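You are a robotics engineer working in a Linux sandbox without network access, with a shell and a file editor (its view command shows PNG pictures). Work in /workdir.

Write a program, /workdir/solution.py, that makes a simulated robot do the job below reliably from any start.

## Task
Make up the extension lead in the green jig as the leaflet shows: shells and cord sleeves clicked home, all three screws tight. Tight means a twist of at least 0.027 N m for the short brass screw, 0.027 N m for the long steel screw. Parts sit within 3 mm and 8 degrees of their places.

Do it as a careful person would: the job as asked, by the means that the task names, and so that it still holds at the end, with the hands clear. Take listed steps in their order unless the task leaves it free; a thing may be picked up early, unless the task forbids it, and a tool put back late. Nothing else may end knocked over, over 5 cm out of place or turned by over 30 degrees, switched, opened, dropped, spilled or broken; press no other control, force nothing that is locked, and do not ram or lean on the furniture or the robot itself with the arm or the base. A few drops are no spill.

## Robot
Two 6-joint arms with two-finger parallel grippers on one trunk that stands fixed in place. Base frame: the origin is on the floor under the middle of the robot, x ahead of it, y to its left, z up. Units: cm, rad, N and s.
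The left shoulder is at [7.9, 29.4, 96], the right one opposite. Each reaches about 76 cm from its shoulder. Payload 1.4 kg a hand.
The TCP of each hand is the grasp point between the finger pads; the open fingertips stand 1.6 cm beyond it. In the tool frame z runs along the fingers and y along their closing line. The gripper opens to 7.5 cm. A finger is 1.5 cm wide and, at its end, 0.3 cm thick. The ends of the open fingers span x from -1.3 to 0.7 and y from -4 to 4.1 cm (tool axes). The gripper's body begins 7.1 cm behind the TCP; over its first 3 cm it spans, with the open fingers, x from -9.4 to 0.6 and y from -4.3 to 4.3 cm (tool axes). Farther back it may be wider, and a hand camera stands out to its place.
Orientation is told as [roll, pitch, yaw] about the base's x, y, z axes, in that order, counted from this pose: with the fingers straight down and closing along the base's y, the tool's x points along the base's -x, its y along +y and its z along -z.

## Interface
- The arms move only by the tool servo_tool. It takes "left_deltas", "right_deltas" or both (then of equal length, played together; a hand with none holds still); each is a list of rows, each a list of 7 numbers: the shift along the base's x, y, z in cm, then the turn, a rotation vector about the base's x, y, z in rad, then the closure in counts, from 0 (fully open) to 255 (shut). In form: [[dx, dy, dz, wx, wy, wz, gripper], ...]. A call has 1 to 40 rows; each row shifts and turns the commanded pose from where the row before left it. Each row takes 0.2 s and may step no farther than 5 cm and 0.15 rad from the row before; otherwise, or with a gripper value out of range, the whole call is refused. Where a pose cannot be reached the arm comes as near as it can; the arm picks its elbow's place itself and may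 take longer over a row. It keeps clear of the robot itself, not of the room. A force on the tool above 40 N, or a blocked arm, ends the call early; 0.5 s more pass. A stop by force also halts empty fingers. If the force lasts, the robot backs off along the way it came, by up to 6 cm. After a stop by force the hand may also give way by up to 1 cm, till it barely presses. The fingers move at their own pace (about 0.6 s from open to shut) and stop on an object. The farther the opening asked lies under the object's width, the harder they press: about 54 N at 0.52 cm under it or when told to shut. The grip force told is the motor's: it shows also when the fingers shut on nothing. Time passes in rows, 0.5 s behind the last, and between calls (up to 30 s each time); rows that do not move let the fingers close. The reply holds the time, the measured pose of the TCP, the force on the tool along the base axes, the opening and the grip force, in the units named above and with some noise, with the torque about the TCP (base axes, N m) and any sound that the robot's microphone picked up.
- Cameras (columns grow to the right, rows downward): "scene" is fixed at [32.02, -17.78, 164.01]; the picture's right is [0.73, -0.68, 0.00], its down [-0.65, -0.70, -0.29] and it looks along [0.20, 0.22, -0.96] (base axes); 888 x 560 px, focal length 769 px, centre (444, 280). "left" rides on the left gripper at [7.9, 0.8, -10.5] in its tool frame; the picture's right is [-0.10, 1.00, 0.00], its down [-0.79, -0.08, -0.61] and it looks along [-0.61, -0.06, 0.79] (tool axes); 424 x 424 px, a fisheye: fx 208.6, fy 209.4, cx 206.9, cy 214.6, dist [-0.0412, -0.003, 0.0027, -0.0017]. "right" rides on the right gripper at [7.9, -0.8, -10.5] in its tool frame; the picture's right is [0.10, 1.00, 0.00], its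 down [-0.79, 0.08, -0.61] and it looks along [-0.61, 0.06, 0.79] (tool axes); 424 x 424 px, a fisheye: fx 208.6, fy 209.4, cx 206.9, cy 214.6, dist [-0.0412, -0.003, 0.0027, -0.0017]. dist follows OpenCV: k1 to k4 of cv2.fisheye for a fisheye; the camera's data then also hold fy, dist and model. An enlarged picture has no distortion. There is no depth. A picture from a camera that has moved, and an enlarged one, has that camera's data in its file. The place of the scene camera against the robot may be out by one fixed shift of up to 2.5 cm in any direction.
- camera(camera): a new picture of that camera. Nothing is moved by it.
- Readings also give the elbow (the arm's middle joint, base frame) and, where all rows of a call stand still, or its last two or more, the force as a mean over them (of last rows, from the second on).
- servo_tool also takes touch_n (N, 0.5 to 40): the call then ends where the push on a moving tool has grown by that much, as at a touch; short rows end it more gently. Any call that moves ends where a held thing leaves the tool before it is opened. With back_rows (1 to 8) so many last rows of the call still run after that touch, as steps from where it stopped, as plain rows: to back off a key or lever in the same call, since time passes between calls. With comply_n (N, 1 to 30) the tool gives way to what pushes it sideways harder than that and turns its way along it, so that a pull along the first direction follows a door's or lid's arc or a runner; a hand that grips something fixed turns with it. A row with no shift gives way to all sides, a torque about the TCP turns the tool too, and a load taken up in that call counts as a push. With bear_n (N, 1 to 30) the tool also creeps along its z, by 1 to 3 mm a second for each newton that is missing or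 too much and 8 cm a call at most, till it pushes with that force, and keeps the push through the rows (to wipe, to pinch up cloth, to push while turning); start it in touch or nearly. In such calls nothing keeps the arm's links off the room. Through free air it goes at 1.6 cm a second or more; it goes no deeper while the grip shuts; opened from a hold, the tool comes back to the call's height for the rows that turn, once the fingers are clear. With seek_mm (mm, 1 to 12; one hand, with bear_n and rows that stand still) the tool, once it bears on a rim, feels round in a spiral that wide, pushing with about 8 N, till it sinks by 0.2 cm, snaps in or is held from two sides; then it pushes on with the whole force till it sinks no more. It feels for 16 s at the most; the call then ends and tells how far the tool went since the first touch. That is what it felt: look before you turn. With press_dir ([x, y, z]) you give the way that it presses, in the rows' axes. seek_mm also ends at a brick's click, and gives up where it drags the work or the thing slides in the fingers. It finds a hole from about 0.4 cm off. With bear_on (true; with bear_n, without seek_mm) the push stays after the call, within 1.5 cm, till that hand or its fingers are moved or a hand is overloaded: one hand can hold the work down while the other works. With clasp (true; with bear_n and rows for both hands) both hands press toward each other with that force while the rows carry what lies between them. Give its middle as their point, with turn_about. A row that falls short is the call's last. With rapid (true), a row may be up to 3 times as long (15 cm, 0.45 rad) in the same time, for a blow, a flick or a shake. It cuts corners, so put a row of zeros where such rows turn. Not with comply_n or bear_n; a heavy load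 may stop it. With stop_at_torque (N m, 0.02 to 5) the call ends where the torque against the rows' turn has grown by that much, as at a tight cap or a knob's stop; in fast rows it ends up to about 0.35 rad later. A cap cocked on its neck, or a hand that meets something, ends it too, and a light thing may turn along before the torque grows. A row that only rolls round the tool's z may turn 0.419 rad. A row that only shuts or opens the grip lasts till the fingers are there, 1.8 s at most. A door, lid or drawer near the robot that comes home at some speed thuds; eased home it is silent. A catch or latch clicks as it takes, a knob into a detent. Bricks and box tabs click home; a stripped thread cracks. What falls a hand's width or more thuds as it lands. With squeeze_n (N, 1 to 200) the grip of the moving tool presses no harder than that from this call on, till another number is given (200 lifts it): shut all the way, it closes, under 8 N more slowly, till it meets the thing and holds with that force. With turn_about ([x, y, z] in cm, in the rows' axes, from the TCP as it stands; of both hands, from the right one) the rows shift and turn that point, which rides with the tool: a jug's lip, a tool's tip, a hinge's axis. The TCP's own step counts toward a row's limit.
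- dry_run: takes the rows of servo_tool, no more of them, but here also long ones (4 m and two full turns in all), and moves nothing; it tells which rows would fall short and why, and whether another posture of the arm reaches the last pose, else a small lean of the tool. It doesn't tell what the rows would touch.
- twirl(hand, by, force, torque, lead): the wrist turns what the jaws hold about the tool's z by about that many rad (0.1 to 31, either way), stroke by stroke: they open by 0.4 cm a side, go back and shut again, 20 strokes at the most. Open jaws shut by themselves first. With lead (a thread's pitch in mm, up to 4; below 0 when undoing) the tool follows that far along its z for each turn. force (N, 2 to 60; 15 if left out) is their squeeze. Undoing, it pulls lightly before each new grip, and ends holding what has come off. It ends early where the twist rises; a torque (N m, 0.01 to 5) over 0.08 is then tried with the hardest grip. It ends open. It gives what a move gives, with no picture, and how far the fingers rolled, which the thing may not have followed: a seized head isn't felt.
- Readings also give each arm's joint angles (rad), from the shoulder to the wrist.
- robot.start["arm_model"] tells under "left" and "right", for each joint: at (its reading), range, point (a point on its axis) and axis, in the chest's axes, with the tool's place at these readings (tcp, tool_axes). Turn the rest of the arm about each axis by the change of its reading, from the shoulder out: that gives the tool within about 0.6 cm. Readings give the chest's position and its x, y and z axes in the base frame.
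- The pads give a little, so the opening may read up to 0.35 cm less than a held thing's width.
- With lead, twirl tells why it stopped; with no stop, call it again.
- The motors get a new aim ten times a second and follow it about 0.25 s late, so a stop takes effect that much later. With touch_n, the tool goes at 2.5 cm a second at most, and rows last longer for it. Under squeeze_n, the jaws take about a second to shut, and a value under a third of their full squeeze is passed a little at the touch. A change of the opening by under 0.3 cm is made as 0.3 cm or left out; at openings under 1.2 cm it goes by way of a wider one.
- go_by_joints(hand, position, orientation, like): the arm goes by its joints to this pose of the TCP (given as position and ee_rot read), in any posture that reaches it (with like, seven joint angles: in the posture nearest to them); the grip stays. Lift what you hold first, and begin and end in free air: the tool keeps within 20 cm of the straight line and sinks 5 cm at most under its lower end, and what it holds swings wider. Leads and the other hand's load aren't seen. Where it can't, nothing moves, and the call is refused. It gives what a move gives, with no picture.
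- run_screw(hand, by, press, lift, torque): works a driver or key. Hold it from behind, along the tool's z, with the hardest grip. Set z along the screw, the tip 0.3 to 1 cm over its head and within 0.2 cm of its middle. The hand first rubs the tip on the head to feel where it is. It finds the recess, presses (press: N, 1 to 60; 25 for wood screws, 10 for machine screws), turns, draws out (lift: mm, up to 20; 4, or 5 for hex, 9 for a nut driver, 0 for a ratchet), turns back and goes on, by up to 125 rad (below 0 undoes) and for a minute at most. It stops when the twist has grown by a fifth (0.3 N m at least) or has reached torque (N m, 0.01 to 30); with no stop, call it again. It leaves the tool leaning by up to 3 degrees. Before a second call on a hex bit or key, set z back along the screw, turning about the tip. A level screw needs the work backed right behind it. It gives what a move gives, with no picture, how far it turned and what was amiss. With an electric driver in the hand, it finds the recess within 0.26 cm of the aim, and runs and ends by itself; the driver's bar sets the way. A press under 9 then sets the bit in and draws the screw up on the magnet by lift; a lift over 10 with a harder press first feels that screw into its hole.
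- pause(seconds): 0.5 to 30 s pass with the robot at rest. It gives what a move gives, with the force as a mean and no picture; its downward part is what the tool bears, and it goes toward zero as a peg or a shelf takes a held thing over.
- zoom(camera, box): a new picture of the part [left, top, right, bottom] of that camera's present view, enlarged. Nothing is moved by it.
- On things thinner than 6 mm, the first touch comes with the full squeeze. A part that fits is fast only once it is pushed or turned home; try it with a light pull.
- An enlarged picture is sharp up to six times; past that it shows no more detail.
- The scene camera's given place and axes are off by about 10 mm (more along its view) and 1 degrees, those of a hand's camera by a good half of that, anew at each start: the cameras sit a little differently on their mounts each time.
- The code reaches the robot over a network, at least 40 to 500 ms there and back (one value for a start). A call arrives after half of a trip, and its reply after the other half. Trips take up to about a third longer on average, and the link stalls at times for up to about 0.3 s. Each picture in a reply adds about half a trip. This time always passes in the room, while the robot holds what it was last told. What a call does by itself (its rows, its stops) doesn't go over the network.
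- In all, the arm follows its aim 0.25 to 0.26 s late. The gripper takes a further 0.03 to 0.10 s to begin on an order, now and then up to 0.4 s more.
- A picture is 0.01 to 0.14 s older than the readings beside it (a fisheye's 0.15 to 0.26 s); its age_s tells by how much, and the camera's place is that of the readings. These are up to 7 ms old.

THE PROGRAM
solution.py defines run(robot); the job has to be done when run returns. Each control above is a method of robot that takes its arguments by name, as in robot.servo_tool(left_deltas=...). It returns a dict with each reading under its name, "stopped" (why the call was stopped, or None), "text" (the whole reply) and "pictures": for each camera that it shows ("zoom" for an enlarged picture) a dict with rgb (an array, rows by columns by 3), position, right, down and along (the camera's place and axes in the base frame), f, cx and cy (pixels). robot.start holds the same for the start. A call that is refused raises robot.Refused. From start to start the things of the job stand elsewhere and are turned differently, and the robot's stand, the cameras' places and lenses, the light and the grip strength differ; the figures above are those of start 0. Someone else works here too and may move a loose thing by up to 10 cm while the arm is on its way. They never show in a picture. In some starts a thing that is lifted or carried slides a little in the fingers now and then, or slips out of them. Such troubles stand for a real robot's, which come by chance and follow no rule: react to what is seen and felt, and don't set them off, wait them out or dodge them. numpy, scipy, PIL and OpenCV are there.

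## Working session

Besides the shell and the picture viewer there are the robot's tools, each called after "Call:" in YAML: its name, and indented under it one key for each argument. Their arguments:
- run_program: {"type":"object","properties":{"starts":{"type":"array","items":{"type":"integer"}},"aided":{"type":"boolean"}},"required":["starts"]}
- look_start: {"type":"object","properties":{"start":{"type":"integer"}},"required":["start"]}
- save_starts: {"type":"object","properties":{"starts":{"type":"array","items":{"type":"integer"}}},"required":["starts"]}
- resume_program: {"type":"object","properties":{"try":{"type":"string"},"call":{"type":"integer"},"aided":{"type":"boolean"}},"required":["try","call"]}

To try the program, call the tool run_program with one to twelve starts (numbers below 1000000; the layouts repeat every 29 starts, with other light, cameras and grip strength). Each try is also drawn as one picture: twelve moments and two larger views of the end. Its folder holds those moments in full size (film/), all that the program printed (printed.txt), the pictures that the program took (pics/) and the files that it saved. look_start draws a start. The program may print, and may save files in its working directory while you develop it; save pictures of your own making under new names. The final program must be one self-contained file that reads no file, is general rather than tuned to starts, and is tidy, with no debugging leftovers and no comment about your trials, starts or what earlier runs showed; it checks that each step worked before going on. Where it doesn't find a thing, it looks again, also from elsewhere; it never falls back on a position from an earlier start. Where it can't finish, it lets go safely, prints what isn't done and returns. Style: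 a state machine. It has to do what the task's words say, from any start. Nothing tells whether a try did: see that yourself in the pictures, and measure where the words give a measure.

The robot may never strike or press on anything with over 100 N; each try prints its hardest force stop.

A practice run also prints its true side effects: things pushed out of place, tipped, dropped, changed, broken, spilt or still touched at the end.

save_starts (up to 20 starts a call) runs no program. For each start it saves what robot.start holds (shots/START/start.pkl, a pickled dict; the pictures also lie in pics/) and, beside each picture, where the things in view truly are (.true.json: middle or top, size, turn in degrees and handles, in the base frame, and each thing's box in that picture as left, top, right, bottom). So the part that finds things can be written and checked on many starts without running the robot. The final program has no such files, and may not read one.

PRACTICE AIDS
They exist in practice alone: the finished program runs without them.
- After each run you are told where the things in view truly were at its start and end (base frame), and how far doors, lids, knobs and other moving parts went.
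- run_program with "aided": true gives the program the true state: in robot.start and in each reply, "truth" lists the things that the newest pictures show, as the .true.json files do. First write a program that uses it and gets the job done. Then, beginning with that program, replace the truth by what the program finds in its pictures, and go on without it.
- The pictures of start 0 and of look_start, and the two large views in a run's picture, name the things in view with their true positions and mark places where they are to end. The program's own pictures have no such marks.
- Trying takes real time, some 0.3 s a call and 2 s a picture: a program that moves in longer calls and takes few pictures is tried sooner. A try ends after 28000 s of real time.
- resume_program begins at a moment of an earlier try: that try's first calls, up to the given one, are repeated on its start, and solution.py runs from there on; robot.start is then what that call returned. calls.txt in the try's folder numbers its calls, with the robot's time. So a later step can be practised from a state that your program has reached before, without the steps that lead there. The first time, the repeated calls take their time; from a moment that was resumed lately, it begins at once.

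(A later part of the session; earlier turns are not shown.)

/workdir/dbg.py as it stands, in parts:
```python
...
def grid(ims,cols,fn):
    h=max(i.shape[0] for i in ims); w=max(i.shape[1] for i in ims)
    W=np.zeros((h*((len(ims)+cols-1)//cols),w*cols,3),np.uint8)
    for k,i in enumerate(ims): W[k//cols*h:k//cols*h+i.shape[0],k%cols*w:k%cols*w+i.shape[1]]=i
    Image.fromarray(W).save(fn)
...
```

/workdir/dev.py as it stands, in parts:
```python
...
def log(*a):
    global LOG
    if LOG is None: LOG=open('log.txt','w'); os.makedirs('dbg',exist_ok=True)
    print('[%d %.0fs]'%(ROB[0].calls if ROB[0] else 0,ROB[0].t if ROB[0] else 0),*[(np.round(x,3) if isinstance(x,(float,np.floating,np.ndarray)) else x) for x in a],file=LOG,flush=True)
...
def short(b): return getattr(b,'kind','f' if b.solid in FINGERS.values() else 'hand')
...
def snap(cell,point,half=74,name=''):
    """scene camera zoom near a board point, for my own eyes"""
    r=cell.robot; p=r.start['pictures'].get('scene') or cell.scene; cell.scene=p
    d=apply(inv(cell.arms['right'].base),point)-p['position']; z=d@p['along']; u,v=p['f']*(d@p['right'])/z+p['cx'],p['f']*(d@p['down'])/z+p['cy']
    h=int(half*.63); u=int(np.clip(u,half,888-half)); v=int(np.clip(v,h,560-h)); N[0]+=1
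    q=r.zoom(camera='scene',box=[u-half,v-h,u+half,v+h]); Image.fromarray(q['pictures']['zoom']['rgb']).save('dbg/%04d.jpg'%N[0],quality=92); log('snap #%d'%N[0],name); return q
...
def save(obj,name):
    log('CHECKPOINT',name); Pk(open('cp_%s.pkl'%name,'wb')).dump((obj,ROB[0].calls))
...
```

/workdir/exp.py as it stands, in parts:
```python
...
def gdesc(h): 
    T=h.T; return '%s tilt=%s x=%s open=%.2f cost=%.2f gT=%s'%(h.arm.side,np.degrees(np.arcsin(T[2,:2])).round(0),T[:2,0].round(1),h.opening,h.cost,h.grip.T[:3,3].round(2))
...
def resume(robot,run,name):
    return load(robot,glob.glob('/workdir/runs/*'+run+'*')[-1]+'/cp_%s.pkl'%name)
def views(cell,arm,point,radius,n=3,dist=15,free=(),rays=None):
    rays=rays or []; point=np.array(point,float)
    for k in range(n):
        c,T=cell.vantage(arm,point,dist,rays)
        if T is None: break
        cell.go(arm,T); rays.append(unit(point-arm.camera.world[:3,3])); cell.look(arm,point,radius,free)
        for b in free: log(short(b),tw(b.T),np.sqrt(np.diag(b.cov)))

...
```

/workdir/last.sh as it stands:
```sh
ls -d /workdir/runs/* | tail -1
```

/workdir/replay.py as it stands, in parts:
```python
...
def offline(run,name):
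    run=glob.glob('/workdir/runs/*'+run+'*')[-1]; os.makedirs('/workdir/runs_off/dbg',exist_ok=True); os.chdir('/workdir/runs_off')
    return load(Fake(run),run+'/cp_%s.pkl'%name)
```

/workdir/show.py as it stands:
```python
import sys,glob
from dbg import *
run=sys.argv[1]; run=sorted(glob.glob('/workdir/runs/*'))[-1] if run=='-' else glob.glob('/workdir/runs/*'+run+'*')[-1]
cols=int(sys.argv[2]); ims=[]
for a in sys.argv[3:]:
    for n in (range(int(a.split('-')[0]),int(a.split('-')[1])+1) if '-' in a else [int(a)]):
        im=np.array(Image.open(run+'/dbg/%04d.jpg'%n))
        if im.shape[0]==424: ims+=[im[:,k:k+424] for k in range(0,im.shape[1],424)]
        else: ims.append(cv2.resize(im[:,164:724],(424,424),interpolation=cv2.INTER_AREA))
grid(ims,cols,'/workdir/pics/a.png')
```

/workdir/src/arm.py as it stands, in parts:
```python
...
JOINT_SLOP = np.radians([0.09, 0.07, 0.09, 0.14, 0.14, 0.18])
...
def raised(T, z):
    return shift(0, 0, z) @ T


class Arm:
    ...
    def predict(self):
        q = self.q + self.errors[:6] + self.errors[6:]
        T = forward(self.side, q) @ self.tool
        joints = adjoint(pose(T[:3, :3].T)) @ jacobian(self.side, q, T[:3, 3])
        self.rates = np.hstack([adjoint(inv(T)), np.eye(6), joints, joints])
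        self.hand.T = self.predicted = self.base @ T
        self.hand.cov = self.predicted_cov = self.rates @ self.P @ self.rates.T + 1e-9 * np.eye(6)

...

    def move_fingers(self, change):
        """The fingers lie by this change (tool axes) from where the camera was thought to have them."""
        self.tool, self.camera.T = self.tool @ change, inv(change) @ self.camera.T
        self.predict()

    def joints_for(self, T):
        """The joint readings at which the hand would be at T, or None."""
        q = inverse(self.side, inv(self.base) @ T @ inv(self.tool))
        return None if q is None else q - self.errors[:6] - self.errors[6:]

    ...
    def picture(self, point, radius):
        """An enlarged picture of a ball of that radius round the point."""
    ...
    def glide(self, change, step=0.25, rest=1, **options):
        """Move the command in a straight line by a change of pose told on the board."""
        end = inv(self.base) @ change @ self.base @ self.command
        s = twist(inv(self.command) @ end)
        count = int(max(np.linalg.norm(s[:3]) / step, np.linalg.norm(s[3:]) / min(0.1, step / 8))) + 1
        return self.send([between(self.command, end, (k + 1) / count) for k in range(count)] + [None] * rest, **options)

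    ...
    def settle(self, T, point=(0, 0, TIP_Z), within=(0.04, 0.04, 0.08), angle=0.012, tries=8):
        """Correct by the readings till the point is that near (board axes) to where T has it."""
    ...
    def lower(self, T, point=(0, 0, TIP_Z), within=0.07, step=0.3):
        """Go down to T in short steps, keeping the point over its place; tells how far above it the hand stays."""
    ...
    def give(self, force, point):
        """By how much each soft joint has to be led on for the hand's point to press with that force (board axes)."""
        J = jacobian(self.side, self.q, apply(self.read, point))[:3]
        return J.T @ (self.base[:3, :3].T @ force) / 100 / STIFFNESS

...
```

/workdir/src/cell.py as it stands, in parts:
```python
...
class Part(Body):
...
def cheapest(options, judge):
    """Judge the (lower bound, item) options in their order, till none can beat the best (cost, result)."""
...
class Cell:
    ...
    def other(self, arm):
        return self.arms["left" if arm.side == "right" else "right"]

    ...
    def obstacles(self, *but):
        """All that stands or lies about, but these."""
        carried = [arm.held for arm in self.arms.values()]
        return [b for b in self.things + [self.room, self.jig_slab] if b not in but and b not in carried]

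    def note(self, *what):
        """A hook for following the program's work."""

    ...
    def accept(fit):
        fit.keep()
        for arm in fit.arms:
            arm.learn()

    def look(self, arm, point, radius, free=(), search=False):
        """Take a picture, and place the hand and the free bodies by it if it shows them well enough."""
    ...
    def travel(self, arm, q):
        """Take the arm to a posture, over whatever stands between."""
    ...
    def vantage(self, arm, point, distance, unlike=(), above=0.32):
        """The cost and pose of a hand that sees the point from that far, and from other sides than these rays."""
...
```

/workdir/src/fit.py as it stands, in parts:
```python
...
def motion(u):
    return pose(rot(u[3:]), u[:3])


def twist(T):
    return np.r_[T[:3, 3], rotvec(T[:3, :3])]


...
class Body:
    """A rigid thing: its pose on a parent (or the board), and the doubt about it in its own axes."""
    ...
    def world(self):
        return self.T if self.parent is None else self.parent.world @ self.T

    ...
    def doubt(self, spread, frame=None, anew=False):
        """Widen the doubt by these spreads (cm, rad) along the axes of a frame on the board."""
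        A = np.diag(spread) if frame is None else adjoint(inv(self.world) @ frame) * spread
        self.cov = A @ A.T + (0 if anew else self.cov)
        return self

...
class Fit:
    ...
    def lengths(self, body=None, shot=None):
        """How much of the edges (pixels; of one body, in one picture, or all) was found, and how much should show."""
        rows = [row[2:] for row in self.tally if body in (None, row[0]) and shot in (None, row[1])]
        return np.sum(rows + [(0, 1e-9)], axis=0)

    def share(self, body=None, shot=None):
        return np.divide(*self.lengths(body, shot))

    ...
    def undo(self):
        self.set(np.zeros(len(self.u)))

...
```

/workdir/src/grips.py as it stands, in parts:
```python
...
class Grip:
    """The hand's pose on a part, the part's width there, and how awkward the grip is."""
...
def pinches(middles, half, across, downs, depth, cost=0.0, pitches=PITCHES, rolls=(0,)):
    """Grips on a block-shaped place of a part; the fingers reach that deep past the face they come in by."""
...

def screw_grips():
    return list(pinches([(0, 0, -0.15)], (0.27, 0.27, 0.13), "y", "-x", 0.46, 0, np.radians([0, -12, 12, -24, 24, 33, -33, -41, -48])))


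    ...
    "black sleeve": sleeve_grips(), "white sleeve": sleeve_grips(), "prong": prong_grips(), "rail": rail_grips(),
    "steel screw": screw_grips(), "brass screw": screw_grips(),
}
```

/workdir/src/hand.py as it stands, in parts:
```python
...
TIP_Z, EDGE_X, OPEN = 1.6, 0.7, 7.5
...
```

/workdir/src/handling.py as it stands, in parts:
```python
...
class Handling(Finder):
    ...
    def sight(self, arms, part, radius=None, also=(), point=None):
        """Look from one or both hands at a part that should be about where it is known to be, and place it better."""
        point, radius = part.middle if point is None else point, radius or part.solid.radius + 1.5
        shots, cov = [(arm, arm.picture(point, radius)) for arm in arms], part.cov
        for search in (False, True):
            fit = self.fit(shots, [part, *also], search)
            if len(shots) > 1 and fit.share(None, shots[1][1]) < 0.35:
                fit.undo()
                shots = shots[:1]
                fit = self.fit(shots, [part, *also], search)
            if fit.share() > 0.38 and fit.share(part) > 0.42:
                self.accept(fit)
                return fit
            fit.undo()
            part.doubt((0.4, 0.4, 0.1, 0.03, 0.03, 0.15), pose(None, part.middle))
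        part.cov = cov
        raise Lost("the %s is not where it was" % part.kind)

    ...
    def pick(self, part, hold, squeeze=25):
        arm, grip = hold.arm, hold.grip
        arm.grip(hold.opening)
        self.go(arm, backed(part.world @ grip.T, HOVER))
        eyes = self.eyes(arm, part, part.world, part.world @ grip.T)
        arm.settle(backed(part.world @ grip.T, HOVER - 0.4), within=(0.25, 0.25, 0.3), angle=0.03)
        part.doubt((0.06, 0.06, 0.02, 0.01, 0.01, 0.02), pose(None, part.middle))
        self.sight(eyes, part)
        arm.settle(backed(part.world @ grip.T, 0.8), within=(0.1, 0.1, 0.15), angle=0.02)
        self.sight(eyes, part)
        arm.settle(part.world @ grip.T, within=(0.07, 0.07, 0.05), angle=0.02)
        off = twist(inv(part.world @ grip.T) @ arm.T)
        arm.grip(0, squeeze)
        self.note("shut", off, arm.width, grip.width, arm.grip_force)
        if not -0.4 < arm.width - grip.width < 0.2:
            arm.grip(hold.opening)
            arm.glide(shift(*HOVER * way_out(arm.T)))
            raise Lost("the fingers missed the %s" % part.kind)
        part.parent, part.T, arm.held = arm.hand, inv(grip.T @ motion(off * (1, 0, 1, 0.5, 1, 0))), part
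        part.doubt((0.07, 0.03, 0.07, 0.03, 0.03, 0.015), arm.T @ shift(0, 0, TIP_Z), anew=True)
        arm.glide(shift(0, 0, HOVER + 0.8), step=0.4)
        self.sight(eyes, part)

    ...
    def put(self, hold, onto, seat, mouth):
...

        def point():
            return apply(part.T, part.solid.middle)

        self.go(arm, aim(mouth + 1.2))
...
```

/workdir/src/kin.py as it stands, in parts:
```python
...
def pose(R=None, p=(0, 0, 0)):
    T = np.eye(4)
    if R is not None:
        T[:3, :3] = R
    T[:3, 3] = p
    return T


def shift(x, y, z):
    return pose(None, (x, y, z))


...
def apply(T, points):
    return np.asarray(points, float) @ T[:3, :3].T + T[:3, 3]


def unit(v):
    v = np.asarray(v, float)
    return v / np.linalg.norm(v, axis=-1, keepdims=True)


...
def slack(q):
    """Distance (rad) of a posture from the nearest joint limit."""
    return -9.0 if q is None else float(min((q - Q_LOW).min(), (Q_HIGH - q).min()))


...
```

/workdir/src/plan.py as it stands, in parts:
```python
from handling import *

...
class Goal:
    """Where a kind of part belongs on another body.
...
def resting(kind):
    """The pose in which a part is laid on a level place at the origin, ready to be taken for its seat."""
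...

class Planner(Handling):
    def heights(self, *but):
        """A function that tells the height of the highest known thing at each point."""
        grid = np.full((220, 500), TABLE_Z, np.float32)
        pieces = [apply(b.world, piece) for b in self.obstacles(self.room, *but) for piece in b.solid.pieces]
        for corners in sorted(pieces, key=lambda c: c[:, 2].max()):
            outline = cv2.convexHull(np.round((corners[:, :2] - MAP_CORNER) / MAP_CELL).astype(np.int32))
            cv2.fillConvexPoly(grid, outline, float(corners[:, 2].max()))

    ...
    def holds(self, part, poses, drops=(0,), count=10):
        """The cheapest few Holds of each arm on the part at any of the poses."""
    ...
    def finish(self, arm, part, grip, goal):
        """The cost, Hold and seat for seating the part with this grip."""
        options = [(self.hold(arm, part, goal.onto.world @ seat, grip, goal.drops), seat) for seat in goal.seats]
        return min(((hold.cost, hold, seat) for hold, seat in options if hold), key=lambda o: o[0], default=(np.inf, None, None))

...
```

View /workdir/start0/pics/000_scene.png

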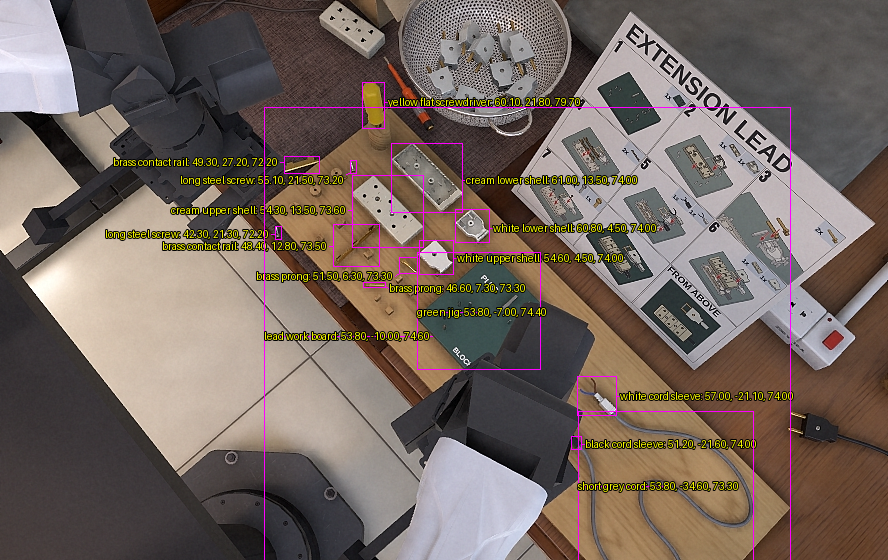

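```bash
cd /workdir; python3 - <<'E'
import re
s=open('src/grips.py').read()
s=s.replace('''def screw_grips():
    return list(pinches([(0, 0, -0.15)], (0.27, 0.27, 0.13), "y", "-x", 0.46, 0, np.radians([0, -12, 12, -24, 24, 33, -33, -41, -48])))
''','''def screw_grips(length):
    head, half = [(0, 0, -0.13)], (0.27, 0.27, 0.13)
    return [*pinches(head, half, "y", "-z", 0.46), *pinches([(0, 0, -0.17)], half, "y", "-x", 0.47, -0.8, np.radians([-41, -47])),
            *pinches([(0, 0, 0.35 - length)], (0.145, 0.145, 0.4), "y", "-x", 0.25), *pinches(head, half, "y", "-x", 0.47, 0.5)]


def driver_grips():
    """On the lower end of the handle, from the side."""
    grips = []
    for height, flip, slant in product((8.4, 9.2), (1, -1), np.radians([25, 40, 55, 70, 85])):
        R = ry(-slant) @ DOWN @ rz(np.pi * (flip < 0))
        grips.append(Grip(pose(R, (0, 0, height) - R @ (-0.3, 0, 0.6)), 2.06, 0.5 * (slant - 1) ** 2))
    return grips
''')
s=s.replace('''"steel screw": screw_grips(), "brass screw": screw_grips(),
}''','''"steel screw": screw_grips(1.8), "brass screw": screw_grips(1.4), "screwdriver": driver_grips(),
}
WORKING_GRIP = Grip(pose(DOWN, (0, 0, 13.4) - DOWN @ (-TCP_OFFSET, 0, -5.5)), 2.06)


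def spins(count):
    return [pose(rz(2 * np.pi * k / count)) for k in range(count)]


def likenesses(kind):
    """The turns that leave a part as it was."""
    return spins(2 if kind == "rail" else 8 if "screw" in kind else 1)''')
open('src/grips.py','w').write(s)

s=open('src/handling.py').read()
s=s.replace('''        arm.settle(part.world @ grip.T, within=(0.07, 0.07, 0.05), angle=0.02)
        off =''','''        T = part.world @ grip.T
        touches = gap(arm.solids(raised(T, -0.12), hold.opening), self.obstacles(part), 0.1) < 0.02
        arm.lower(raised(T, -0.15 * touches))
        off =''')
s=s.replace('''        def point():
            return apply(part.T, part.solid.middle)
''','''        def point():
            return apply(part.T, np.r_[part.solid.middle[:2], part.solid.low[2]])
''')
open('src/handling.py','w').write(s)
E
cat > src/passing.py <<'E'
from handling import *

# ---------------------------------------------------------------- passing a part from hand to hand

MEETING_POINTS = ((-8, -7, 11), (-14, -7, 11), (-2, -7, 11), (-8, -7, 16))
STANDOFF = 4.5


class Meeting:
    """The taking hand's grip, the part's pose in the air, the play that each hand opens by, and the cost."""

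    def __init__(self, grip, P, play, cost):
        self.grip, self.P, self.play, self.cost = grip, P, play, cost


def drawn_back(T, distance):
    return T @ shift(0, 0, -distance)


class Passing(Handling):
    def room_between(self, part, holder, held, mover, grip, play):
        """The room that a hand has to come to its grip on a part, or leave it, beside the hand that holds it."""
        there = [Body(*pair) for pair in holder.solids(held.T, held.width)]
        room = 0.5
        for back in (0, 1, 2.2, STANDOFF):
            solids = mover.solids(drawn_back(grip.T, back), grip.width + 2 * play)
            room = gap(solids, there, room)
            if room < 0.1 or gap(solids[:2], [Body(np.eye(4), part.solid)], 0.2) < 0.15:
                return 0.0
        return room

    def meeting(self, part, giver, give, take):
        """Where the giver, with its grip, can pass the part to the other hand's grip; or None."""
        taker = self.other(giver)
        across = take.T[:3, 2] - give.T[:3, 2]
        if np.linalg.norm(across) < 0.6:
            return None
        rooms = [(min(self.room_between(part, giver, give, taker, take, play), self.room_between(part, taker, take, giver, give, play)), play)
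                 for play in (0.55, 0.35)]
        room, play = max(rooms, key=lambda r: r[0] + 0.3 * r[1])
        if room == 0:
            return None
        across = unit(across) * SIDES[giver.side]
        frame = np.c_[across, np.linalg.svd([across])[2][1:].T]
        frame[:, 2] *= np.linalg.det(frame)
        middle = giver.base @ shift(0, 0, 0)
        options = []
        for point, yaw, tilt, spin in product(self.meeting_points(), (0, -0.5, 0.5), (0, -0.5, 0.5), np.radians(np.arange(0, 360, 24))):
            R = rz(np.pi + yaw) @ ry(tilt) @ rx(spin) @ frame.T
            P = pose(R, point - R @ (give.T[:3, 3] + take.T[:3, 3]) / 2)
            cost = 0.0
            for arm, grip in ((giver, give), (taker, take)):
                T = P @ grip.T
                q = arm.joints_for(T) if T[2, 2] < 0.1 and cost < np.inf else None
                cost += np.inf if slack(q) < 0.12 else 0.5 * (1 + T[2, 2]) ** 2 + 2 * max(0, 0.45 - slack(q)) + max(0, 1.2 - q[2])
            if cost < np.inf:
                options.append((cost, (cost, P)))

        def judge(item):
            cost, P = item
            poses = [(arm, drawn_back(P @ grip.T, back)) for arm, grip in ((giver, give), (taker, take)) for back in (0, STANDOFF)]
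            if any(slack(arm.joints_for(T)) < 0.05 or gap(arm.solids(T, OPEN), self.obstacles(part), 2) < 2 for arm, T in poses):
                return None
            if gap([(P, part.solid)], self.obstacles(part), 2) < 2:
                return None
            links = [arm.links(arm.joints_for(T)) for arm, T in poses[::2]]
            return np.linalg.norm(links[0][:, None] - links[1], axis=2).min() > 11 and (cost, P)

        cost, P = cheapest(options, judge)
        return None if P is None else Meeting(take, P, play, 0.4 * cost + 3 * (0.5 - room) + 0.55 - play)

    def meeting_points(self):
        """Places over the board, about in front of the robot's middle."""
        x = self.arms["right"].base[0, 3]
        return np.array([(x, -6, 10), (x, -6, 16)])

    def hand_over(self, giver, give, meeting, squeeze=25):
        part, taker, take = giver.held, self.other(giver), meeting.grip
        taker.grip(take.width + 2 * meeting.play)
        self.go(giver, meeting.P @ inv(part.T))
        self.travel(taker, taker.joints_for(drawn_back(part.world @ take.T, STANDOFF)))
        for arm in (giver, taker):
            arm.loosen()
        point = apply(part.T, np.zeros(3))
        for back, within in ((STANDOFF, 0.5), (2.0, 0.15), (0.9, 0.08)):
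            taker.settle(drawn_back(part.world @ take.T, back), within=within, angle=0.03)
            between_hands = (apply(giver.T, (0, 0, 1)) + apply(taker.T, (0, 0, 1))) / 2
            self.sight([giver, taker], part, 2.6 + back / 2 + 0.3 * part.solid.radius, point=between_hands)
        taker.settle(part.world @ take.T, within=0.06, angle=0.025)
        off = twist(inv(part.world @ take.T) @ taker.T)
        taker.grip(0, squeeze)
        self.note("taken", off, taker.width, take.width, taker.grip_force)
        giver.grip(give.width + 2 * meeting.play)
        giver.held, taker.held = None, part
        part.parent, part.T = taker.hand, inv(take.T @ motion(off * (1, 0, 1, 0.5, 1, 0)))
        part.doubt((0.07, 0.03, 0.07, 0.04, 0.06, 0.015), taker.T @ shift(0, 0, TIP_Z), anew=True)
        giver.glide(shift(*-STANDOFF * giver.T[:3, 2]), step=0.4)
        self.sight([taker, giver], part)
E
sed -i 's/^from handling import \*/from passing import */; s/class Planner(Handling)/class Planner(Passing)/' src/plan.py
python3 - <<'E'
s=open('/workdir/src/arm.py').read()
s=s.replace('''    def move_fingers(self''','''    def loosen(self):
        """Allow for more slop in the joints, in a posture unlike those that the filter has learnt from."""
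        self.P[18:, 18:] += np.diag(4 * JOINT_SLOP) ** 2
        self.predict()

    def move_fingers(self''')
open('/workdir/src/arm.py','w').write(s)
s=open('/workdir/src/plan.py').read()
s+='''
    def passing(self, part, giver, give, finishers):
        """The cost and the Meeting for passing the part to one of the other hand's finishers."""
        def judge(item):
            meeting = self.meeting(part, giver, give, item[1])
            return meeting and (item[0] + meeting.cost, meeting)

        options = []
        for hold, S in product(finishers, likenesses(part.kind)):
            if hold.arm is not giver:
                take = Grip(S @ hold.grip.T, hold.grip.width, hold.grip.cost)
                cost = hold.cost + take.cost
                options.append((cost + 0.3 + 0.5 * abs(take.T[:3, 2] @ give.T[:3, 2]), (cost, take)))
        return cheapest(options, judge)
'''
open('/workdir/src/plan.py','w').write(s)
E
cat > t5.py <<'E'
from replay import *
from exp import *
cell=offline('027_start0','closed'); cell.__class__=Planner
L,R=cell.arms['left'],cell.arms['right']
for k,p in cell.P.items(): print(k,tw(p.world),p.parent and short(p.parent))
print(tw(cell.jig.T),tw(R.base))
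s=Part('steel screw',pose(rz(np.radians(153)),(-28.5,1.3,0))@resting('steel screw')); cell.parts.append(s)
g=Goal('steel screw',cell.P['cream upper shell'],[shift(0.9,0,1.81)@S for S in spins(12)],1.12,.2)
t=time.time(); picks=cell.holds(s,[s.world]); print(time.time()-t)
for h in picks: print(gdesc(h),h.grip.width,h.grip.cost)
t=time.time(); fin=cell.holds(s,[g.onto.world@x for x in g.seats],g.drops); print(time.time()-t)
for h in fin: print(gdesc(h),h.grip.width,h.grip.cost)
for h in picks[:3]:
    t=time.time(); c,m=cell.passing(s,h.arm,h.grip,fin); print(time.time()-t,c,m and (m.cost,m.play,tw(m.P),(m.P@m.grip.T)[:3,2],(m.P@h.grip.T)[:3,2]))
E
python3 t5.py
```

```text
cream lower shell [-0.01 -2.61  1.57 -0.82 -0.04 -0.07] jig
white lower shell [ 2.22  3.2   1.58 -0.11 -0.05 -0.35] jig
white upper shell [ 2.19  3.19  2.54  0.96 -0.65  0.18] white lower shell
black sleeve [14.8  -2.6   1.05  0.    0.    0.  ] None
white sleeve [14.8   3.2   1.05  0.    0.    0.  ] None
screwdriver [-28.8   6.3   0.    0.    0.    0. ] None
cream upper shell [-0.03 -2.59  2.52  0.01  0.59 -0.09] cream lower shell
[0. 0. 0. 0. 0. 0.] [ -5.72 -50.74 -73.28   1.09  -1.49  89.64]
0.523629903793335
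left tilt=[17.  0.] x=[-0.9  0.4] open=1.39 cost=0.10 gT=[ 1.55  0.   -1.37] 0.29 0.017965509602133195
left tilt=[5. 0.] x=[-0.9  0.5] open=1.39 cost=0.14 gT=[ 1.5   0.   -1.39] 0.29 0.015000000000000003
left tilt=[29.  0.] x=[-0.8  0.4] open=1.39 cost=0.09 gT=[ 1.54  0.   -1.23] 0.29 0.15252574455212453
left tilt=[-46.   0.] x=[ 0.6 -0.3] open=1.64 cost=0.60 gT=[1.36 0.   0.4 ] 0.54 0.19776832198748817
left tilt=[-52.   0.] x=[ 0.5 -0.3] open=1.64 cost=0.59 gT=[1.31 0.   0.52] 0.54 0.4704412449944593
left tilt=[29.  0.] x=[-0.8  0.4] open=1.64 cost=0.57 gT=[1.44 0.   0.08] 0.54 0.6525257445521245
left tilt=[-7.  0.] x=[-0.9  0.5] open=1.64 cost=0.53 gT=[ 1.48  0.   -0.32] 0.54 0.643629215745725
1.0170769691467285
left tilt=[-34.   1.] x=[-0.4 -0.7] open=1.64 cost=0.18 gT=[0.44 0.   1.17] 0.54 0.7212301896135744
left tilt=[-34.   1.] x=[-0.4 -0.7] open=1.64 cost=0.18 gT=[-0.44  0.    1.17] 0.54 0.7212301896135744
left tilt=[-33.   0.] x=[-0.7 -0.4] open=1.64 cost=0.22 gT=[-0.44  0.    1.17] 0.54 0.7212301896135744
left tilt=[-33.   0.] x=[-0.7 -0.4] open=1.64 cost=0.22 gT=[0.44 0.   1.17] 0.54 0.7212301896135744
left tilt=[-34.   1.] x=[-0.  -0.8] open=1.64 cost=0.49 gT=[-0.44  0.    1.17] 0.54 0.7212301896135744
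left tilt=[-34.   1.] x=[-0.  -0.8] open=1.64 cost=0.49 gT=[0.44 0.   1.17] 0.54 0.7212301896135744
right tilt=[13.  0.] x=[-1.  0.] open=1.64 cost=0.08 gT=[0.23 0.   1.2 ] 0.54 0.017965509602133195
right tilt=[13.  0.] x=[-1.  0.] open=1.64 cost=0.08 gT=[-0.23  0.    1.2 ] 0.54 0.017965509602133195
right tilt=[1. 0.] x=[-1.  0.] open=1.64 cost=0.16 gT=[0.03 0.   1.14] 0.54 0.015000000000000003
right tilt=[1. 0.] x=[-1.  0.] open=1.64 cost=0.16 gT=[-0.03  0.    1.14] 0.54 0.015000000000000003
right tilt=[25.  0.] x=[-0.9  0. ] open=1.64 cost=0.05 gT=[0.22 0.   1.18] 0.54 0.15252574455212453
right tilt=[25.  0.] x=[-0.9  0. ] open=1.64 cost=0.05 gT=[-0.22  0.    1.18] 0.54 0.15252574455212453
right tilt=[-1. -0.] x=[0.9 0.5] open=1.64 cost=0.31 gT=[-0.03  0.    1.14] 0.54 0.015000000000000003
right tilt=[-1. -0.] x=[0.9 0.5] open=1.64 cost=0.31 gT=[0.03 0.   1.14] 0.54 0.015000000000000003
right tilt=[-12.   1.] x=[ 0.5 -0.8] open=1.64 cost=0.21 gT=[-0.19  0.    1.22] 0.54 0.14362921574572496
right tilt=[-12.   1.] x=[ 0.5 -0.8] open=1.64 cost=0.21 gT=[0.19 0.   1.22] 0.54 0.14362921574572496
1.1224489212036133 1.290826039397878 (np.float64(1.1888737556314022), 0.55, array([  -5.25,   -5.61,    9.74,  -48.7 ,   19.03, -136.72]), array([-0.758, -0.087, -0.646]), array([ 0.483,  0.591, -0.646]))
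0.8556034564971924 1.3039697382392776 (np.float64(1.2020174544728017), 0.55, array([  -5.3 ,   -5.62,   15.71,  -55.62,   16.63, -133.57]), array([-0.805, -0.148, -0.575]), array([ 0.559,  0.597, -0.575]))
0.38805580139160156 inf None
```

```bash
cd /workdir; cat >> exp.py <<'E'
def find_lying(cell,kind,xy,z,yaws):
    arm=cell.arms['left']; p=np.array([*xy,z+.2]); c,T=cell.vantage(arm,p,17); arm.grip(OPEN); cell.go(arm,T); cell.look(arm,p,9)
    shot=arm.picture(p,2.5); best=None
    for yaw in yaws:
        s=Part(kind,pose(rz(np.radians(yaw)),(*xy,z))@resting(kind)); s.doubt((.25,.25,.02,.01,.01,.2),pose(None,s.middle)); cell.parts.append(s)
        f=cell.fit([(arm,shot)],[s],True); sh=f.share(s); T=s.T; f.undo(); cell.parts.remove(s)
        if best is None or sh>best[0]: best=(sh,s,T)
    s=best[1]; s.T=best[2]; s.doubt((.05,.05,.02,.01,.01,.03),pose(None,s.middle),anew=True); cell.parts.append(s); return s
def via_hands(cell,s,g,squeeze=15,name='x'):
    picks=cell.holds(s,[s.world]); fin=cell.holds(s,[g.onto.world@x for x in g.seats],g.drops)
    def judge(h):
        c,m=cell.passing(s,h.arm,h.grip,fin); return m and (c+h.cost+h.grip.cost,h)
    c,pick=cheapest([(h.cost+h.grip.cost+1,h) for h in picks],judge); log('pick',c,gdesc(pick))
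    cell.pick(s,pick,squeeze); give=Grip(inv(s.T),pick.grip.width); log('in hand',tw(inv(pick.grip.T)@give.T))
    c,m=cell.passing(s,pick.arm,give,fin); log('meeting',c,m.play,tw(m.P))
    cell.hand_over(pick.arm,give,m,squeeze); arm=cell.other(pick.arm)
    grip=Grip(inv(s.T),m.grip.width); log('in hand',tw(inv(m.grip.T)@grip.T)); snap(cell,s.middle)
    c,hold,seat=cell.finish(arm,s,grip,g); log(gdesc(hold))
    cell.put(hold,g.onto,seat,g.mouth)
E
cat > solution.py <<'E'
import sys; sys.path.insert(0,'/workdir')
from exp import *
def run(robot):
    cell=resume(robot,'027_start0','closed'); cell.__class__=Planner
    cell.P['white upper shell'].T=shift(0,0,PLUG_SEAM); cell.P['cream upper shell'].T=shift(0,0,BLOCK_SEAM)
    s=find_lying(cell,'steel screw',(-28.45,1.35),0,(153,-27)); cell.P['s1']=s
    g=Goal('steel screw',cell.P['cream upper shell'],[shift(0.9,0,1.81)@S for S in spins(12)],1.12,.2)
    via_hands(cell,s,g)
    views(cell,cell.arms['right'],s.middle,2.5,2,15,[s],[-UP])
    save(cell,'screw')
E
```

```text
(no output)
```

Call:
resume_program:
  try: "027_start0"
  call: 266

```text
start 0: the program crashed; ended at 538 s after 22 calls; force stops 0; side effects: el screw1 is still touched; picture: runs/030_start0/film.png
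truly, at the start (base frame, cm): brass prong middle [51.5, 6.3, 73.3], turned 98.0 degrees; brass contact rail middle [49.3, 27.2, 72.2], turned 156.0 degrees; brass prong middle [46.6, 7.3, 73.3], turned 139.0 degrees; brass contact rail middle [48.4, 12.8, 73.5], turned 2.0 degrees; white lower shell middle [60.8, 4.5, 74.0], turned -90.0 degrees; cream lower shell middle [61.0, 13.5, 74.0], turned -90.0 degrees; white upper shell middle [54.6, 4.5, 74.0], turned -90.0 degrees; cream upper shell middle [54.3, 13.5, 73.6], turned -90.0 degrees; white cord sleeve middle [57.0, -21.1, 74.0], turned -90.0 degrees; black cord sleeve middle [51.2, -21.6, 74.0], turned -90.0 degrees; long steel screw middle [55.1, 21.5, 73.2], turned 63.0 degrees; long steel screw middle [42.3, 21.3, 72.2], turned 157.0 degrees; yellow flat screwdriver middle [60.1, 21.8, 79.7], turned -90.0 degrees; green jig middle [53.8, -7.0, 74.4], turned -90.0 degrees; lead work board middle [53.8, -10.0, 74.6], turned -90.0 degrees; short grey cord middle [53.8, -34.6, 73.3]
truly, at the end (base frame, cm): brass prong middle [51.5, 6.3, 73.3], turned 98.0 degrees; brass contact rail middle [49.3, 27.2, 72.2], turned 156.0 degrees; brass prong middle [46.6, 7.3, 73.3], turned 139.0 degrees; brass contact rail middle [48.4, 12.8, 73.5], turned 2.0 degrees; white lower shell middle [57.0, -9.2, 74.8], turned -90.0 degrees; cream lower shell middle [51.2, -7.0, 74.9], turned -90.0 degrees; white upper shell middle [57.0, -9.2, 75.5], turned -90.0 degrees; cream upper shell middle [51.2, -7.0, 75.9], turned -90.0 degrees; white cord sleeve middle [57.0, -21.1, 74.0], turned -90.0 degrees; black cord sleeve middle [51.2, -21.6, 74.0], turned -90.0 degrees; short brass screw middle [53.0, 20.7, 73.2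], turned -68.0 degrees; long steel screw middle [54.9, 21.5, 75.6], turned -10.0 degrees; long steel screw middle [42.3, 21.3, 72.2], turned 157.0 degrees; yellow flat screwdriver middle [60.1, 21.8, 79.7], turned -90.0 degrees; orange tester screwdriver middle [68.0, 25.1, 72.6], turned -12.0 degrees; white plug middle [72.2, 22.9, 74.0], turned 161.0 degrees
Traceback (most recent call last):
  File "solution.py", line 8, in run
    via_hands(cell,s,g)
    ~~~~~~~~~^^^^^^^^^^
  File "/workdir/exp.py", line 54, in via_hands
    c,m=cell.passing(s,pick.arm,give,fin); log('meeting',c,m.play,tw(m.P))
                                                           ^^^^^^
AttributeError: 'NoneType' object has no attribute 'play'
```

```bash
cd /workdir; cut -c1-230 $(./last.sh)/log.txt
```

```text
[269 492s] look #1 l 0.68 u2=13  | h:0.15,0.06,0.03,-0.1,-0.3,0.1
[270 492s] look #2 l 0.58 u2=3 steel_screw:0.33/378 | s:-0.01,-0.02,-0.08,-2.3,-0.2,0.2 h:-0.01,0.01,0.02,-0.0,0.0,-0.0
[270 492s] look #3 l 0.54 u2=4 steel_screw:0.24/368 | s:-0.02,0.12,-0.19,-5.0,-0.1,0.4 h:-0.01,0.01,0.03,-0.0,0.0,-0.0
[270 492s] pick 1.415 left tilt=[17. -0.] x=[-0.8  0.5] open=1.39 cost=0.09 gT=[ 1.55  0.   -1.37]
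[273 519s] spotter inf
[276 522s] look #4 l 0.52 u2=11 steel_screw:0.47/393 | s:-0.01,0.01,0.03,2.9,0.0,-0.4 h:-0.07,0.01,0.10,-0.0,-0.1,0.3
[279 526s] look #5 l 0.59 u2=2 steel_screw:0.54/413 | s:0.01,-0.01,-0.00,0.2,0.3,0.0 h:-0.03,-0.01,0.03,0.0,-0.0,0.1
[286 535s] shut [-0.044 -0.024  0.017  0.002 -0.002 -0.002] 0.17 0.29 18.2
[288 538s] look #6 l 0.61 u2=9 steel_screw:0.32/97 | s:-0.07,-0.02,-0.09,0.8,-0.7,-0.5 h:-0.13,0.04,0.05,-0.1,-0.1,0.1
[288 538s] look #7 l 0.66 u2=7 steel_screw:0.46/49 | s:0.04,-0.30,0.31,1.1,-0.0,-0.3 h:-0.13,0.04,0.04,-0.1,-0.1,0.1
[288 538s] in hand [ 0.26 -0.28  0.13 -0.42 -0.17  0.99]
```

```bash
cd /workdir; python3 show.py - 4 1-7; tail -22 $(./last.sh)/trace.txt | cut -c1-200
```

```text
267 l n2  cmd   0.00   0.00   0.00 | got   0.03  -0.05  -0.01 | lag  -0.36  -0.23   0.27 | F  -0.1   0.1  -0.1 | qlag   0.57  -0.22  -0.43   1.01   0.14  -0.32 | at -36.64 -18.67  20.99 w7.50  
268 l n24 cmd   6.60  19.06 -17.45 | got   6.67  19.04 -17.22 | lag  -0.42  -0.21   0.05 | F  -0.4  -2.0   0.4 | qlag   0.77  -0.11   0.28   0.34  -0.71  -0.31 | at -30.39   0.63   3.59 w7.50  
271 l n2  cmd   0.00   0.00   0.00 | got   0.04   0.08  -0.20 | lag  -0.49  -0.22   0.28 | F   0.1  -0.1  -0.0 | qlag   0.74  -0.46   0.28   0.62  -0.40  -0.38 | at -30.17   0.62   3.35 w1.50  
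273 l n50 cmd   1.37   1.91  -1.48 | got   1.18   2.10  -1.07 | lag  -0.31  -0.42  -0.13 | F  -0.0  -0.8   0.4 | qlag  -0.00  -1.11   2.74  -1.68   0.55  -0.30 | at -28.98   2.28   2.73 w1.50  
274 l n4  cmd  -0.21  -0.40  -0.47 | got  -0.32  -0.77  -1.21 | lag  -0.19  -0.05   0.61 | F   0.1   0.8  -0.8 | qlag  -0.04  -1.40   1.57  -0.73   0.70  -0.15 | at -29.31   1.51   1.53 w1.50  
275 l n4  cmd   0.09   0.29   0.61 | got   0.11   0.36   0.64 | lag  -0.21  -0.12   0.58 | F  -0.7  -2.0  -0.2 | qlag   0.04  -1.68   2.14  -1.13   0.47  -0.20 | at -29.19   1.87   2.17 w1.50  
277 l n4  cmd  -0.15  -0.10  -0.77 | got  -0.14   0.03  -0.20 | lag  -0.32  -0.22   0.01 | F  -0.3  -0.5   0.0 | qlag   0.10  -0.86   1.91  -1.25   0.49  -0.04 | at -29.18   1.86   1.88 w1.50  
278 l n4  cmd  -0.03  -0.12  -0.61 | got  -0.03  -0.11  -0.67 | lag  -0.32  -0.24   0.07 | F  -1.7  -1.4   0.5 | qlag   0.14  -0.97   1.93  -1.17   0.34   0.00 | at -29.21   1.76   1.22 w1.50  
280 l n2  cmd  -0.07  -0.01  -0.17 | got  -0.18  -0.04  -0.23 | lag  -0.30  -0.19   0.14 | F  -0.8  -1.2   0.1 | qlag   0.24  -1.07   1.87  -1.14   0.05  -0.02 | at -29.29   1.69   0.96 w1.50  
281 l n3  cmd   0.05   0.03  -0.30 | got   0.07  -0.01  -0.23 | lag  -0.32  -0.14   0.07 | F  -1.0  -1.7   0.0 | qlag   0.26  -0.89   1.71  -1.17   0.12   0.10 | at -29.23   1.68   0.74 w1.50  
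282 l n3  cmd   0.00   0.03  -0.30 | got  -0.01   0.19  -0.28 | lag  -0.31  -0.30   0.05 | F  -1.6  -4.0   0.9 | qlag   0.23  -1.10   2.13  -1.19  -0.00  -0.08 | at -29.24   1.86   0.47 w1.50  
283 l n2  cmd   0.01  -0.08  -0.03 | got   0.07   0.03   0.04 | lag  -0.37  -0.42  -0.02 | F  -0.3   0.7  -0.8 | qlag   0.26  -1.14   2.36  -1.17  -0.04  -0.21 | at -29.17   1.90   0.51 w1.50  
284 l n2  cmd  -0.04  -0.11  -0.02 | got  -0.13  -0.10  -0.00 | lag  -0.29  -0.42  -0.04 | F   1.5   3.5  -1.0 | qlag   0.09  -1.07   2.35  -1.24   0.18  -0.10 | at -29.30   1.80   0.51 w1.50  
285 l n2  cmd   0.05  -0.05  -0.13 | got   0.10  -0.12  -0.15 | lag  -0.34  -0.36  -0.02 | F   0.3   0.6  -0.0 | qlag   0.16  -1.16   2.51  -1.48   0.23  -0.29 | at -29.20   1.69   0.37 w1.50  
286 l n2  cmd   0.00   0.00   0.00 | got  -0.00  -0.08  -0.13 | lag  -0.33  -0.27   0.11 | F   0.2   0.6   0.5 | qlag   0.20  -1.26   2.38  -1.41   0.20  -0.25 | at -29.20   1.61   0.24 w0.17  
287 l n9  cmd  -0.00   0.00   3.00 | got  -0.08  -0.20   2.37 | lag  -0.26  -0.08   0.74 | F   0.4   0.7  -0.8 | qlag   0.20  -1.81   1.87  -0.74   0.19  -0.24 | at -29.29   1.42   2.62 w0.17  
```

View /workdir/pics/a.png

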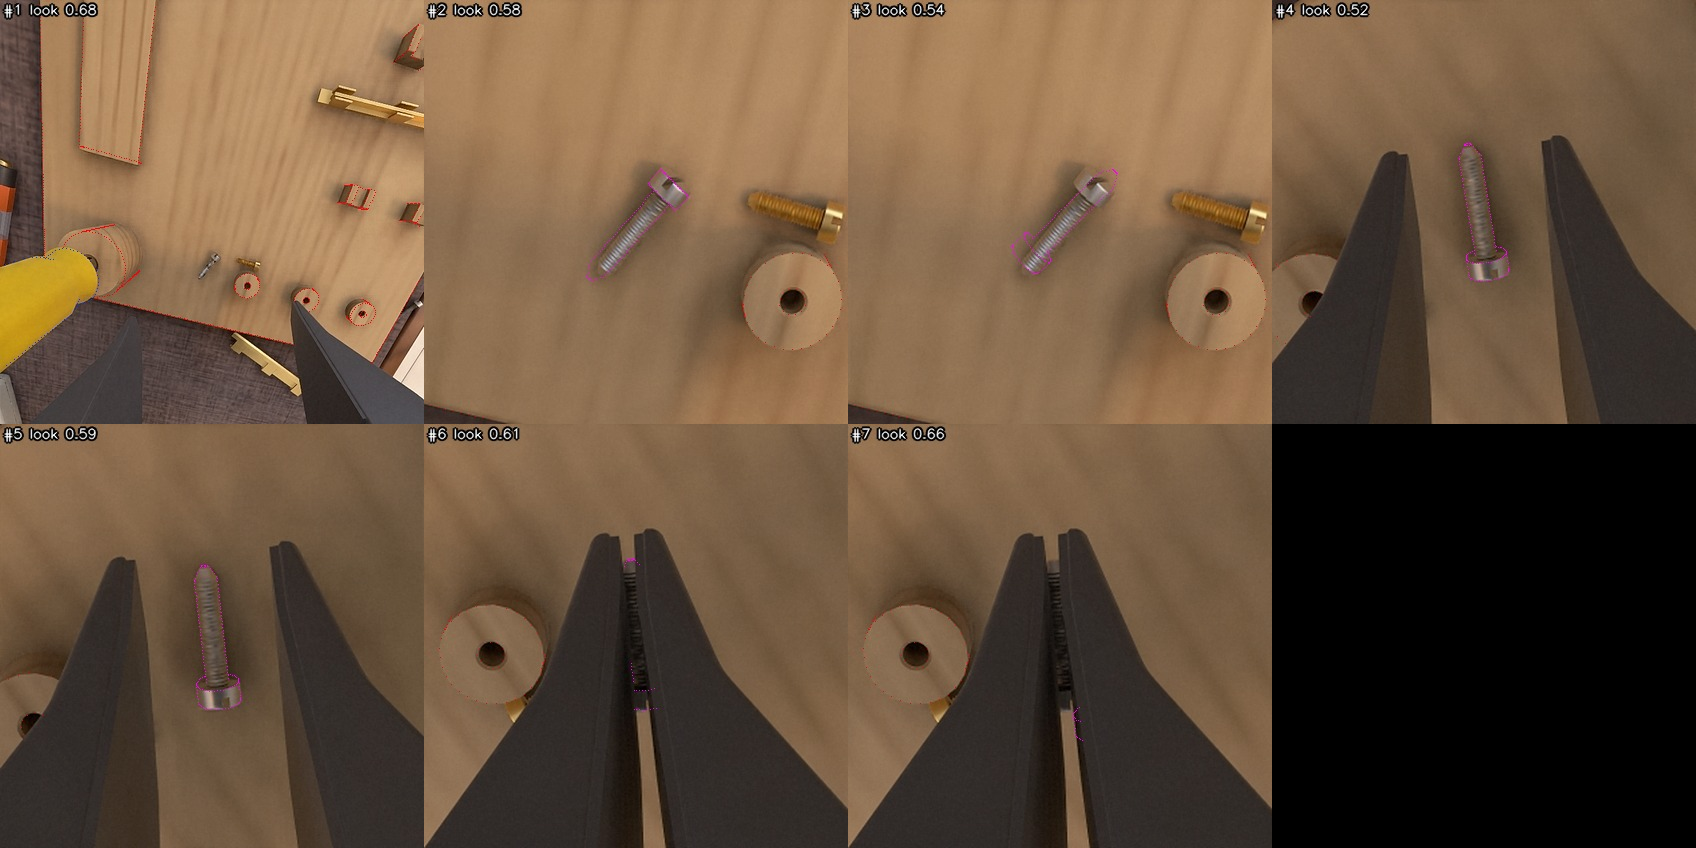

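```bash
cd /workdir; python3 - <<'E'
s=open('src/handling.py').read()
s=s.replace('''            if fit.share() > 0.38 and fit.share(part) > 0.42:
                self.accept(fit)
                return fit
            fit.undo()
            part.doubt((0.4, 0.4, 0.1, 0.03, 0.03, 0.15), pose(None, part.middle))
''','''            found, length = fit.lengths(part)
            if fit.share() > 0.38 and found + 40 * (holder is not None) > 0.42 * length:
                self.accept(fit)
                return fit
            fit.undo()
            if holder is None:
                part.doubt((0.4, 0.4, 0.1, 0.03, 0.03, 0.15), pose(None, part.middle))
            else:
                part.doubt((0.3, 0.02, 0.3, 0.02, 0.2, 0.02), holder.T @ shift(0, 0, 1))
''')
s=s.replace('''for arm in arms], part.cov
''','''for arm in arms], part.cov
        holder = next((arm for arm in self.arms.values() if arm.held is part), None)
''')
open('src/handling.py','w').write(s)
E
```

```text
(no output)
```

Call:
resume_program:
  try: "027_start0"
  call: 266

```text
start 0: the program crashed; ended at 551 s after 30 calls; force stops 0; side effects: el screw1 is still touched; picture: runs/031_start0/film.png
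truly, at the start (base frame, cm): brass prong middle [51.5, 6.3, 73.3], turned 98.0 degrees; brass contact rail middle [49.3, 27.2, 72.2], turned 156.0 degrees; brass prong middle [46.6, 7.3, 73.3], turned 139.0 degrees; brass contact rail middle [48.4, 12.8, 73.5], turned 2.0 degrees; white lower shell middle [60.8, 4.5, 74.0], turned -90.0 degrees; cream lower shell middle [61.0, 13.5, 74.0], turned -90.0 degrees; white upper shell middle [54.6, 4.5, 74.0], turned -90.0 degrees; cream upper shell middle [54.3, 13.5, 73.6], turned -90.0 degrees; white cord sleeve middle [57.0, -21.1, 74.0], turned -90.0 degrees; black cord sleeve middle [51.2, -21.6, 74.0], turned -90.0 degrees; long steel screw middle [55.1, 21.5, 73.2], turned 63.0 degrees; long steel screw middle [42.3, 21.3, 72.2], turned 157.0 degrees; yellow flat screwdriver middle [60.1, 21.8, 79.7], turned -90.0 degrees; green jig middle [53.8, -7.0, 74.4], turned -90.0 degrees; lead work board middle [53.8, -10.0, 74.6], turned -90.0 degrees; short grey cord middle [53.8, -34.6, 73.3]
truly, at the end (base frame, cm): brass prong middle [51.5, 6.3, 73.3], turned 98.0 degrees; brass contact rail middle [49.3, 27.2, 72.2], turned 156.0 degrees; brass prong middle [46.6, 7.3, 73.3], turned 139.0 degrees; brass contact rail middle [48.4, 12.8, 73.5], turned 2.0 degrees; white lower shell middle [57.0, -9.2, 74.8], turned -90.0 degrees; cream lower shell middle [51.2, -7.0, 74.9], turned -90.0 degrees; white upper shell middle [57.0, -9.2, 75.5], turned -90.0 degrees; cream upper shell middle [51.2, -7.0, 75.9], turned -90.0 degrees; white cord sleeve middle [57.0, -21.1, 74.0], turned -90.0 degrees; black cord sleeve middle [51.2, -21.6, 74.0], turned -90.0 degrees; long steel screw middle [48.8, -1.1, 81.4],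 turned 109.0 degrees; long steel screw middle [42.3, 21.3, 72.2], turned 157.0 degrees; green jig middle [53.8, -7.0, 74.4], turned -90.0 degrees; lead work board middle [53.8, -10.0, 74.6], turned -90.0 degrees; yellow flat screwdriver middle [60.1, 21.8, 79.7], turned -90.0 degrees; extension lead leaflet middle [77.5, -10.8, 84.4], turned -90.0 degrees
Traceback (most recent call last):
  File "solution.py", line 8, in run
    via_hands(cell,s,g)
    ~~~~~~~~~^^^^^^^^^^
  File "/workdir/exp.py", line 55, in via_hands
    cell.hand_over(pick.arm,give,m,squeeze); arm=cell.other(pick.arm)
    ~~~~~~~~~~~~~~^^^^^^^^^^^^^^^^^^^^^^^^^
  File "/workdir/src/passing.py", line 88, in hand_over
    self.sight([giver, taker], part, 2.6 + back / 2 + 0.3 * part.solid.radius, point=between_hands)
    ~~~~~~~~~~^^^^^^^^^^^^^^^^^^^^^^^^^^^^^^^^^^^^^^^^^^^^^^^^^^^^^^^^^^^^^^^^^^^^^^^^^^^^^^^^^^^^^
  File "/workdir/src/handling.py", line 79, in sight
    raise Lost("the %s is not where it was" % part.kind)
handling.Lost: the steel screw is not where it was
```

```bash
cd /workdir; cut -c1-200 $(./last.sh)/log.txt
```

```text
[269 492s] look #1 l 0.67 u2=17  | h:0.20,0.09,0.05,-0.1,-0.3,0.1
[270 492s] look #2 l 0.57 u2=2 steel_screw:0.33/378 | s:-0.01,-0.02,-0.08,-3.9,-0.2,0.3 h:-0.00,0.01,0.02,-0.0,-0.0,-0.0
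[270 492s] look #3 l 0.50 u2=2 steel_screw:0.18/367 | s:-0.01,-0.07,-0.03,5.9,-0.1,-0.5 h:-0.00,0.01,0.02,-0.0,-0.0,-0.0
[270 492s] pick 1.406 left tilt=[17. -0.] x=[-0.8  0.5] open=1.39 cost=0.08 gT=[ 1.55  0.   -1.37]
[273 516s] spotter inf
[276 519s] look #4 l 0.50 u2=7 steel_screw:0.44/393 | s:0.01,-0.04,0.02,5.0,0.2,-0.5 h:-0.03,0.03,-0.04,-0.0,0.0,0.0
[280 524s] look #5 l 0.54 u2=2 steel_screw:0.48/416 | s:0.01,0.00,-0.00,0.2,0.2,0.1 h:-0.04,0.05,-0.01,-0.1,-0.0,0.1
[288 534s] shut [-0.018  0.005  0.087 -0.003 -0.001  0.   ] 0.17 0.29 18.4
[290 536s] look #6 l 0.60 u2=7 steel_screw:0.27/92 | s:-0.08,0.01,0.04,0.0,-1.9,0.1 h:-0.15,0.02,0.06,-0.1,-0.1,0.1
[290 536s] in hand [ 0.08  0.01  0.07 -0.05 -2.    0.02]
[290 536s] meeting 1.259 0.55 [  -5.24   -5.63    9.78  -49.88   18.63 -136.25]
[296 550s] look #7 l 0.65/0.63 u2=44 jig:0.64/683 steel_screw:0.12/152 f:0.54/335 f:0.34/274 | s:-0.11,0.01,0.06,-0.0,-0.3,0.1 h:-0.18,0.17,0.02,0.1,0.4,-0.2 h:-0.00,0.15,0.06,-0.2,-0.7,0.1
[296 550s] look #8 l 0.64/0.63 u2=48 jig:0.64/683 steel_screw:0.22/212 f:0.55/336 f:0.34/271 | s:-0.12,0.06,0.06,0.2,-6.7,-1.0 h:-0.15,0.16,0.01,0.1,0.5,-0.2 h:0.00,0.14,0.06,-0.2,-0.7,0.1
```

```bash
cd /workdir; cat > big.py <<'E'
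import sys,glob
from dbg import *
run=sys.argv[1]; run=sorted(glob.glob('/workdir/runs/*'))[-1] if run=='-' else glob.glob('/workdir/runs/*'+run+'*')[-1]
ims=[]
for n in sys.argv[2:]:
    im=np.array(Image.open(run+'/dbg/%04d.jpg'%int(n)))
    ims+=[cv2.resize(im[:,k:k+424],None,fx=1.7,fy=1.7,interpolation=cv2.INTER_CUBIC) for k in range(0,im.shape[1],424)] if im.shape[0]==424 else [im]
grid(ims,2,'/workdir/pics/a.png')
E
python3 big.py - 7
```

```text
(no output)
```

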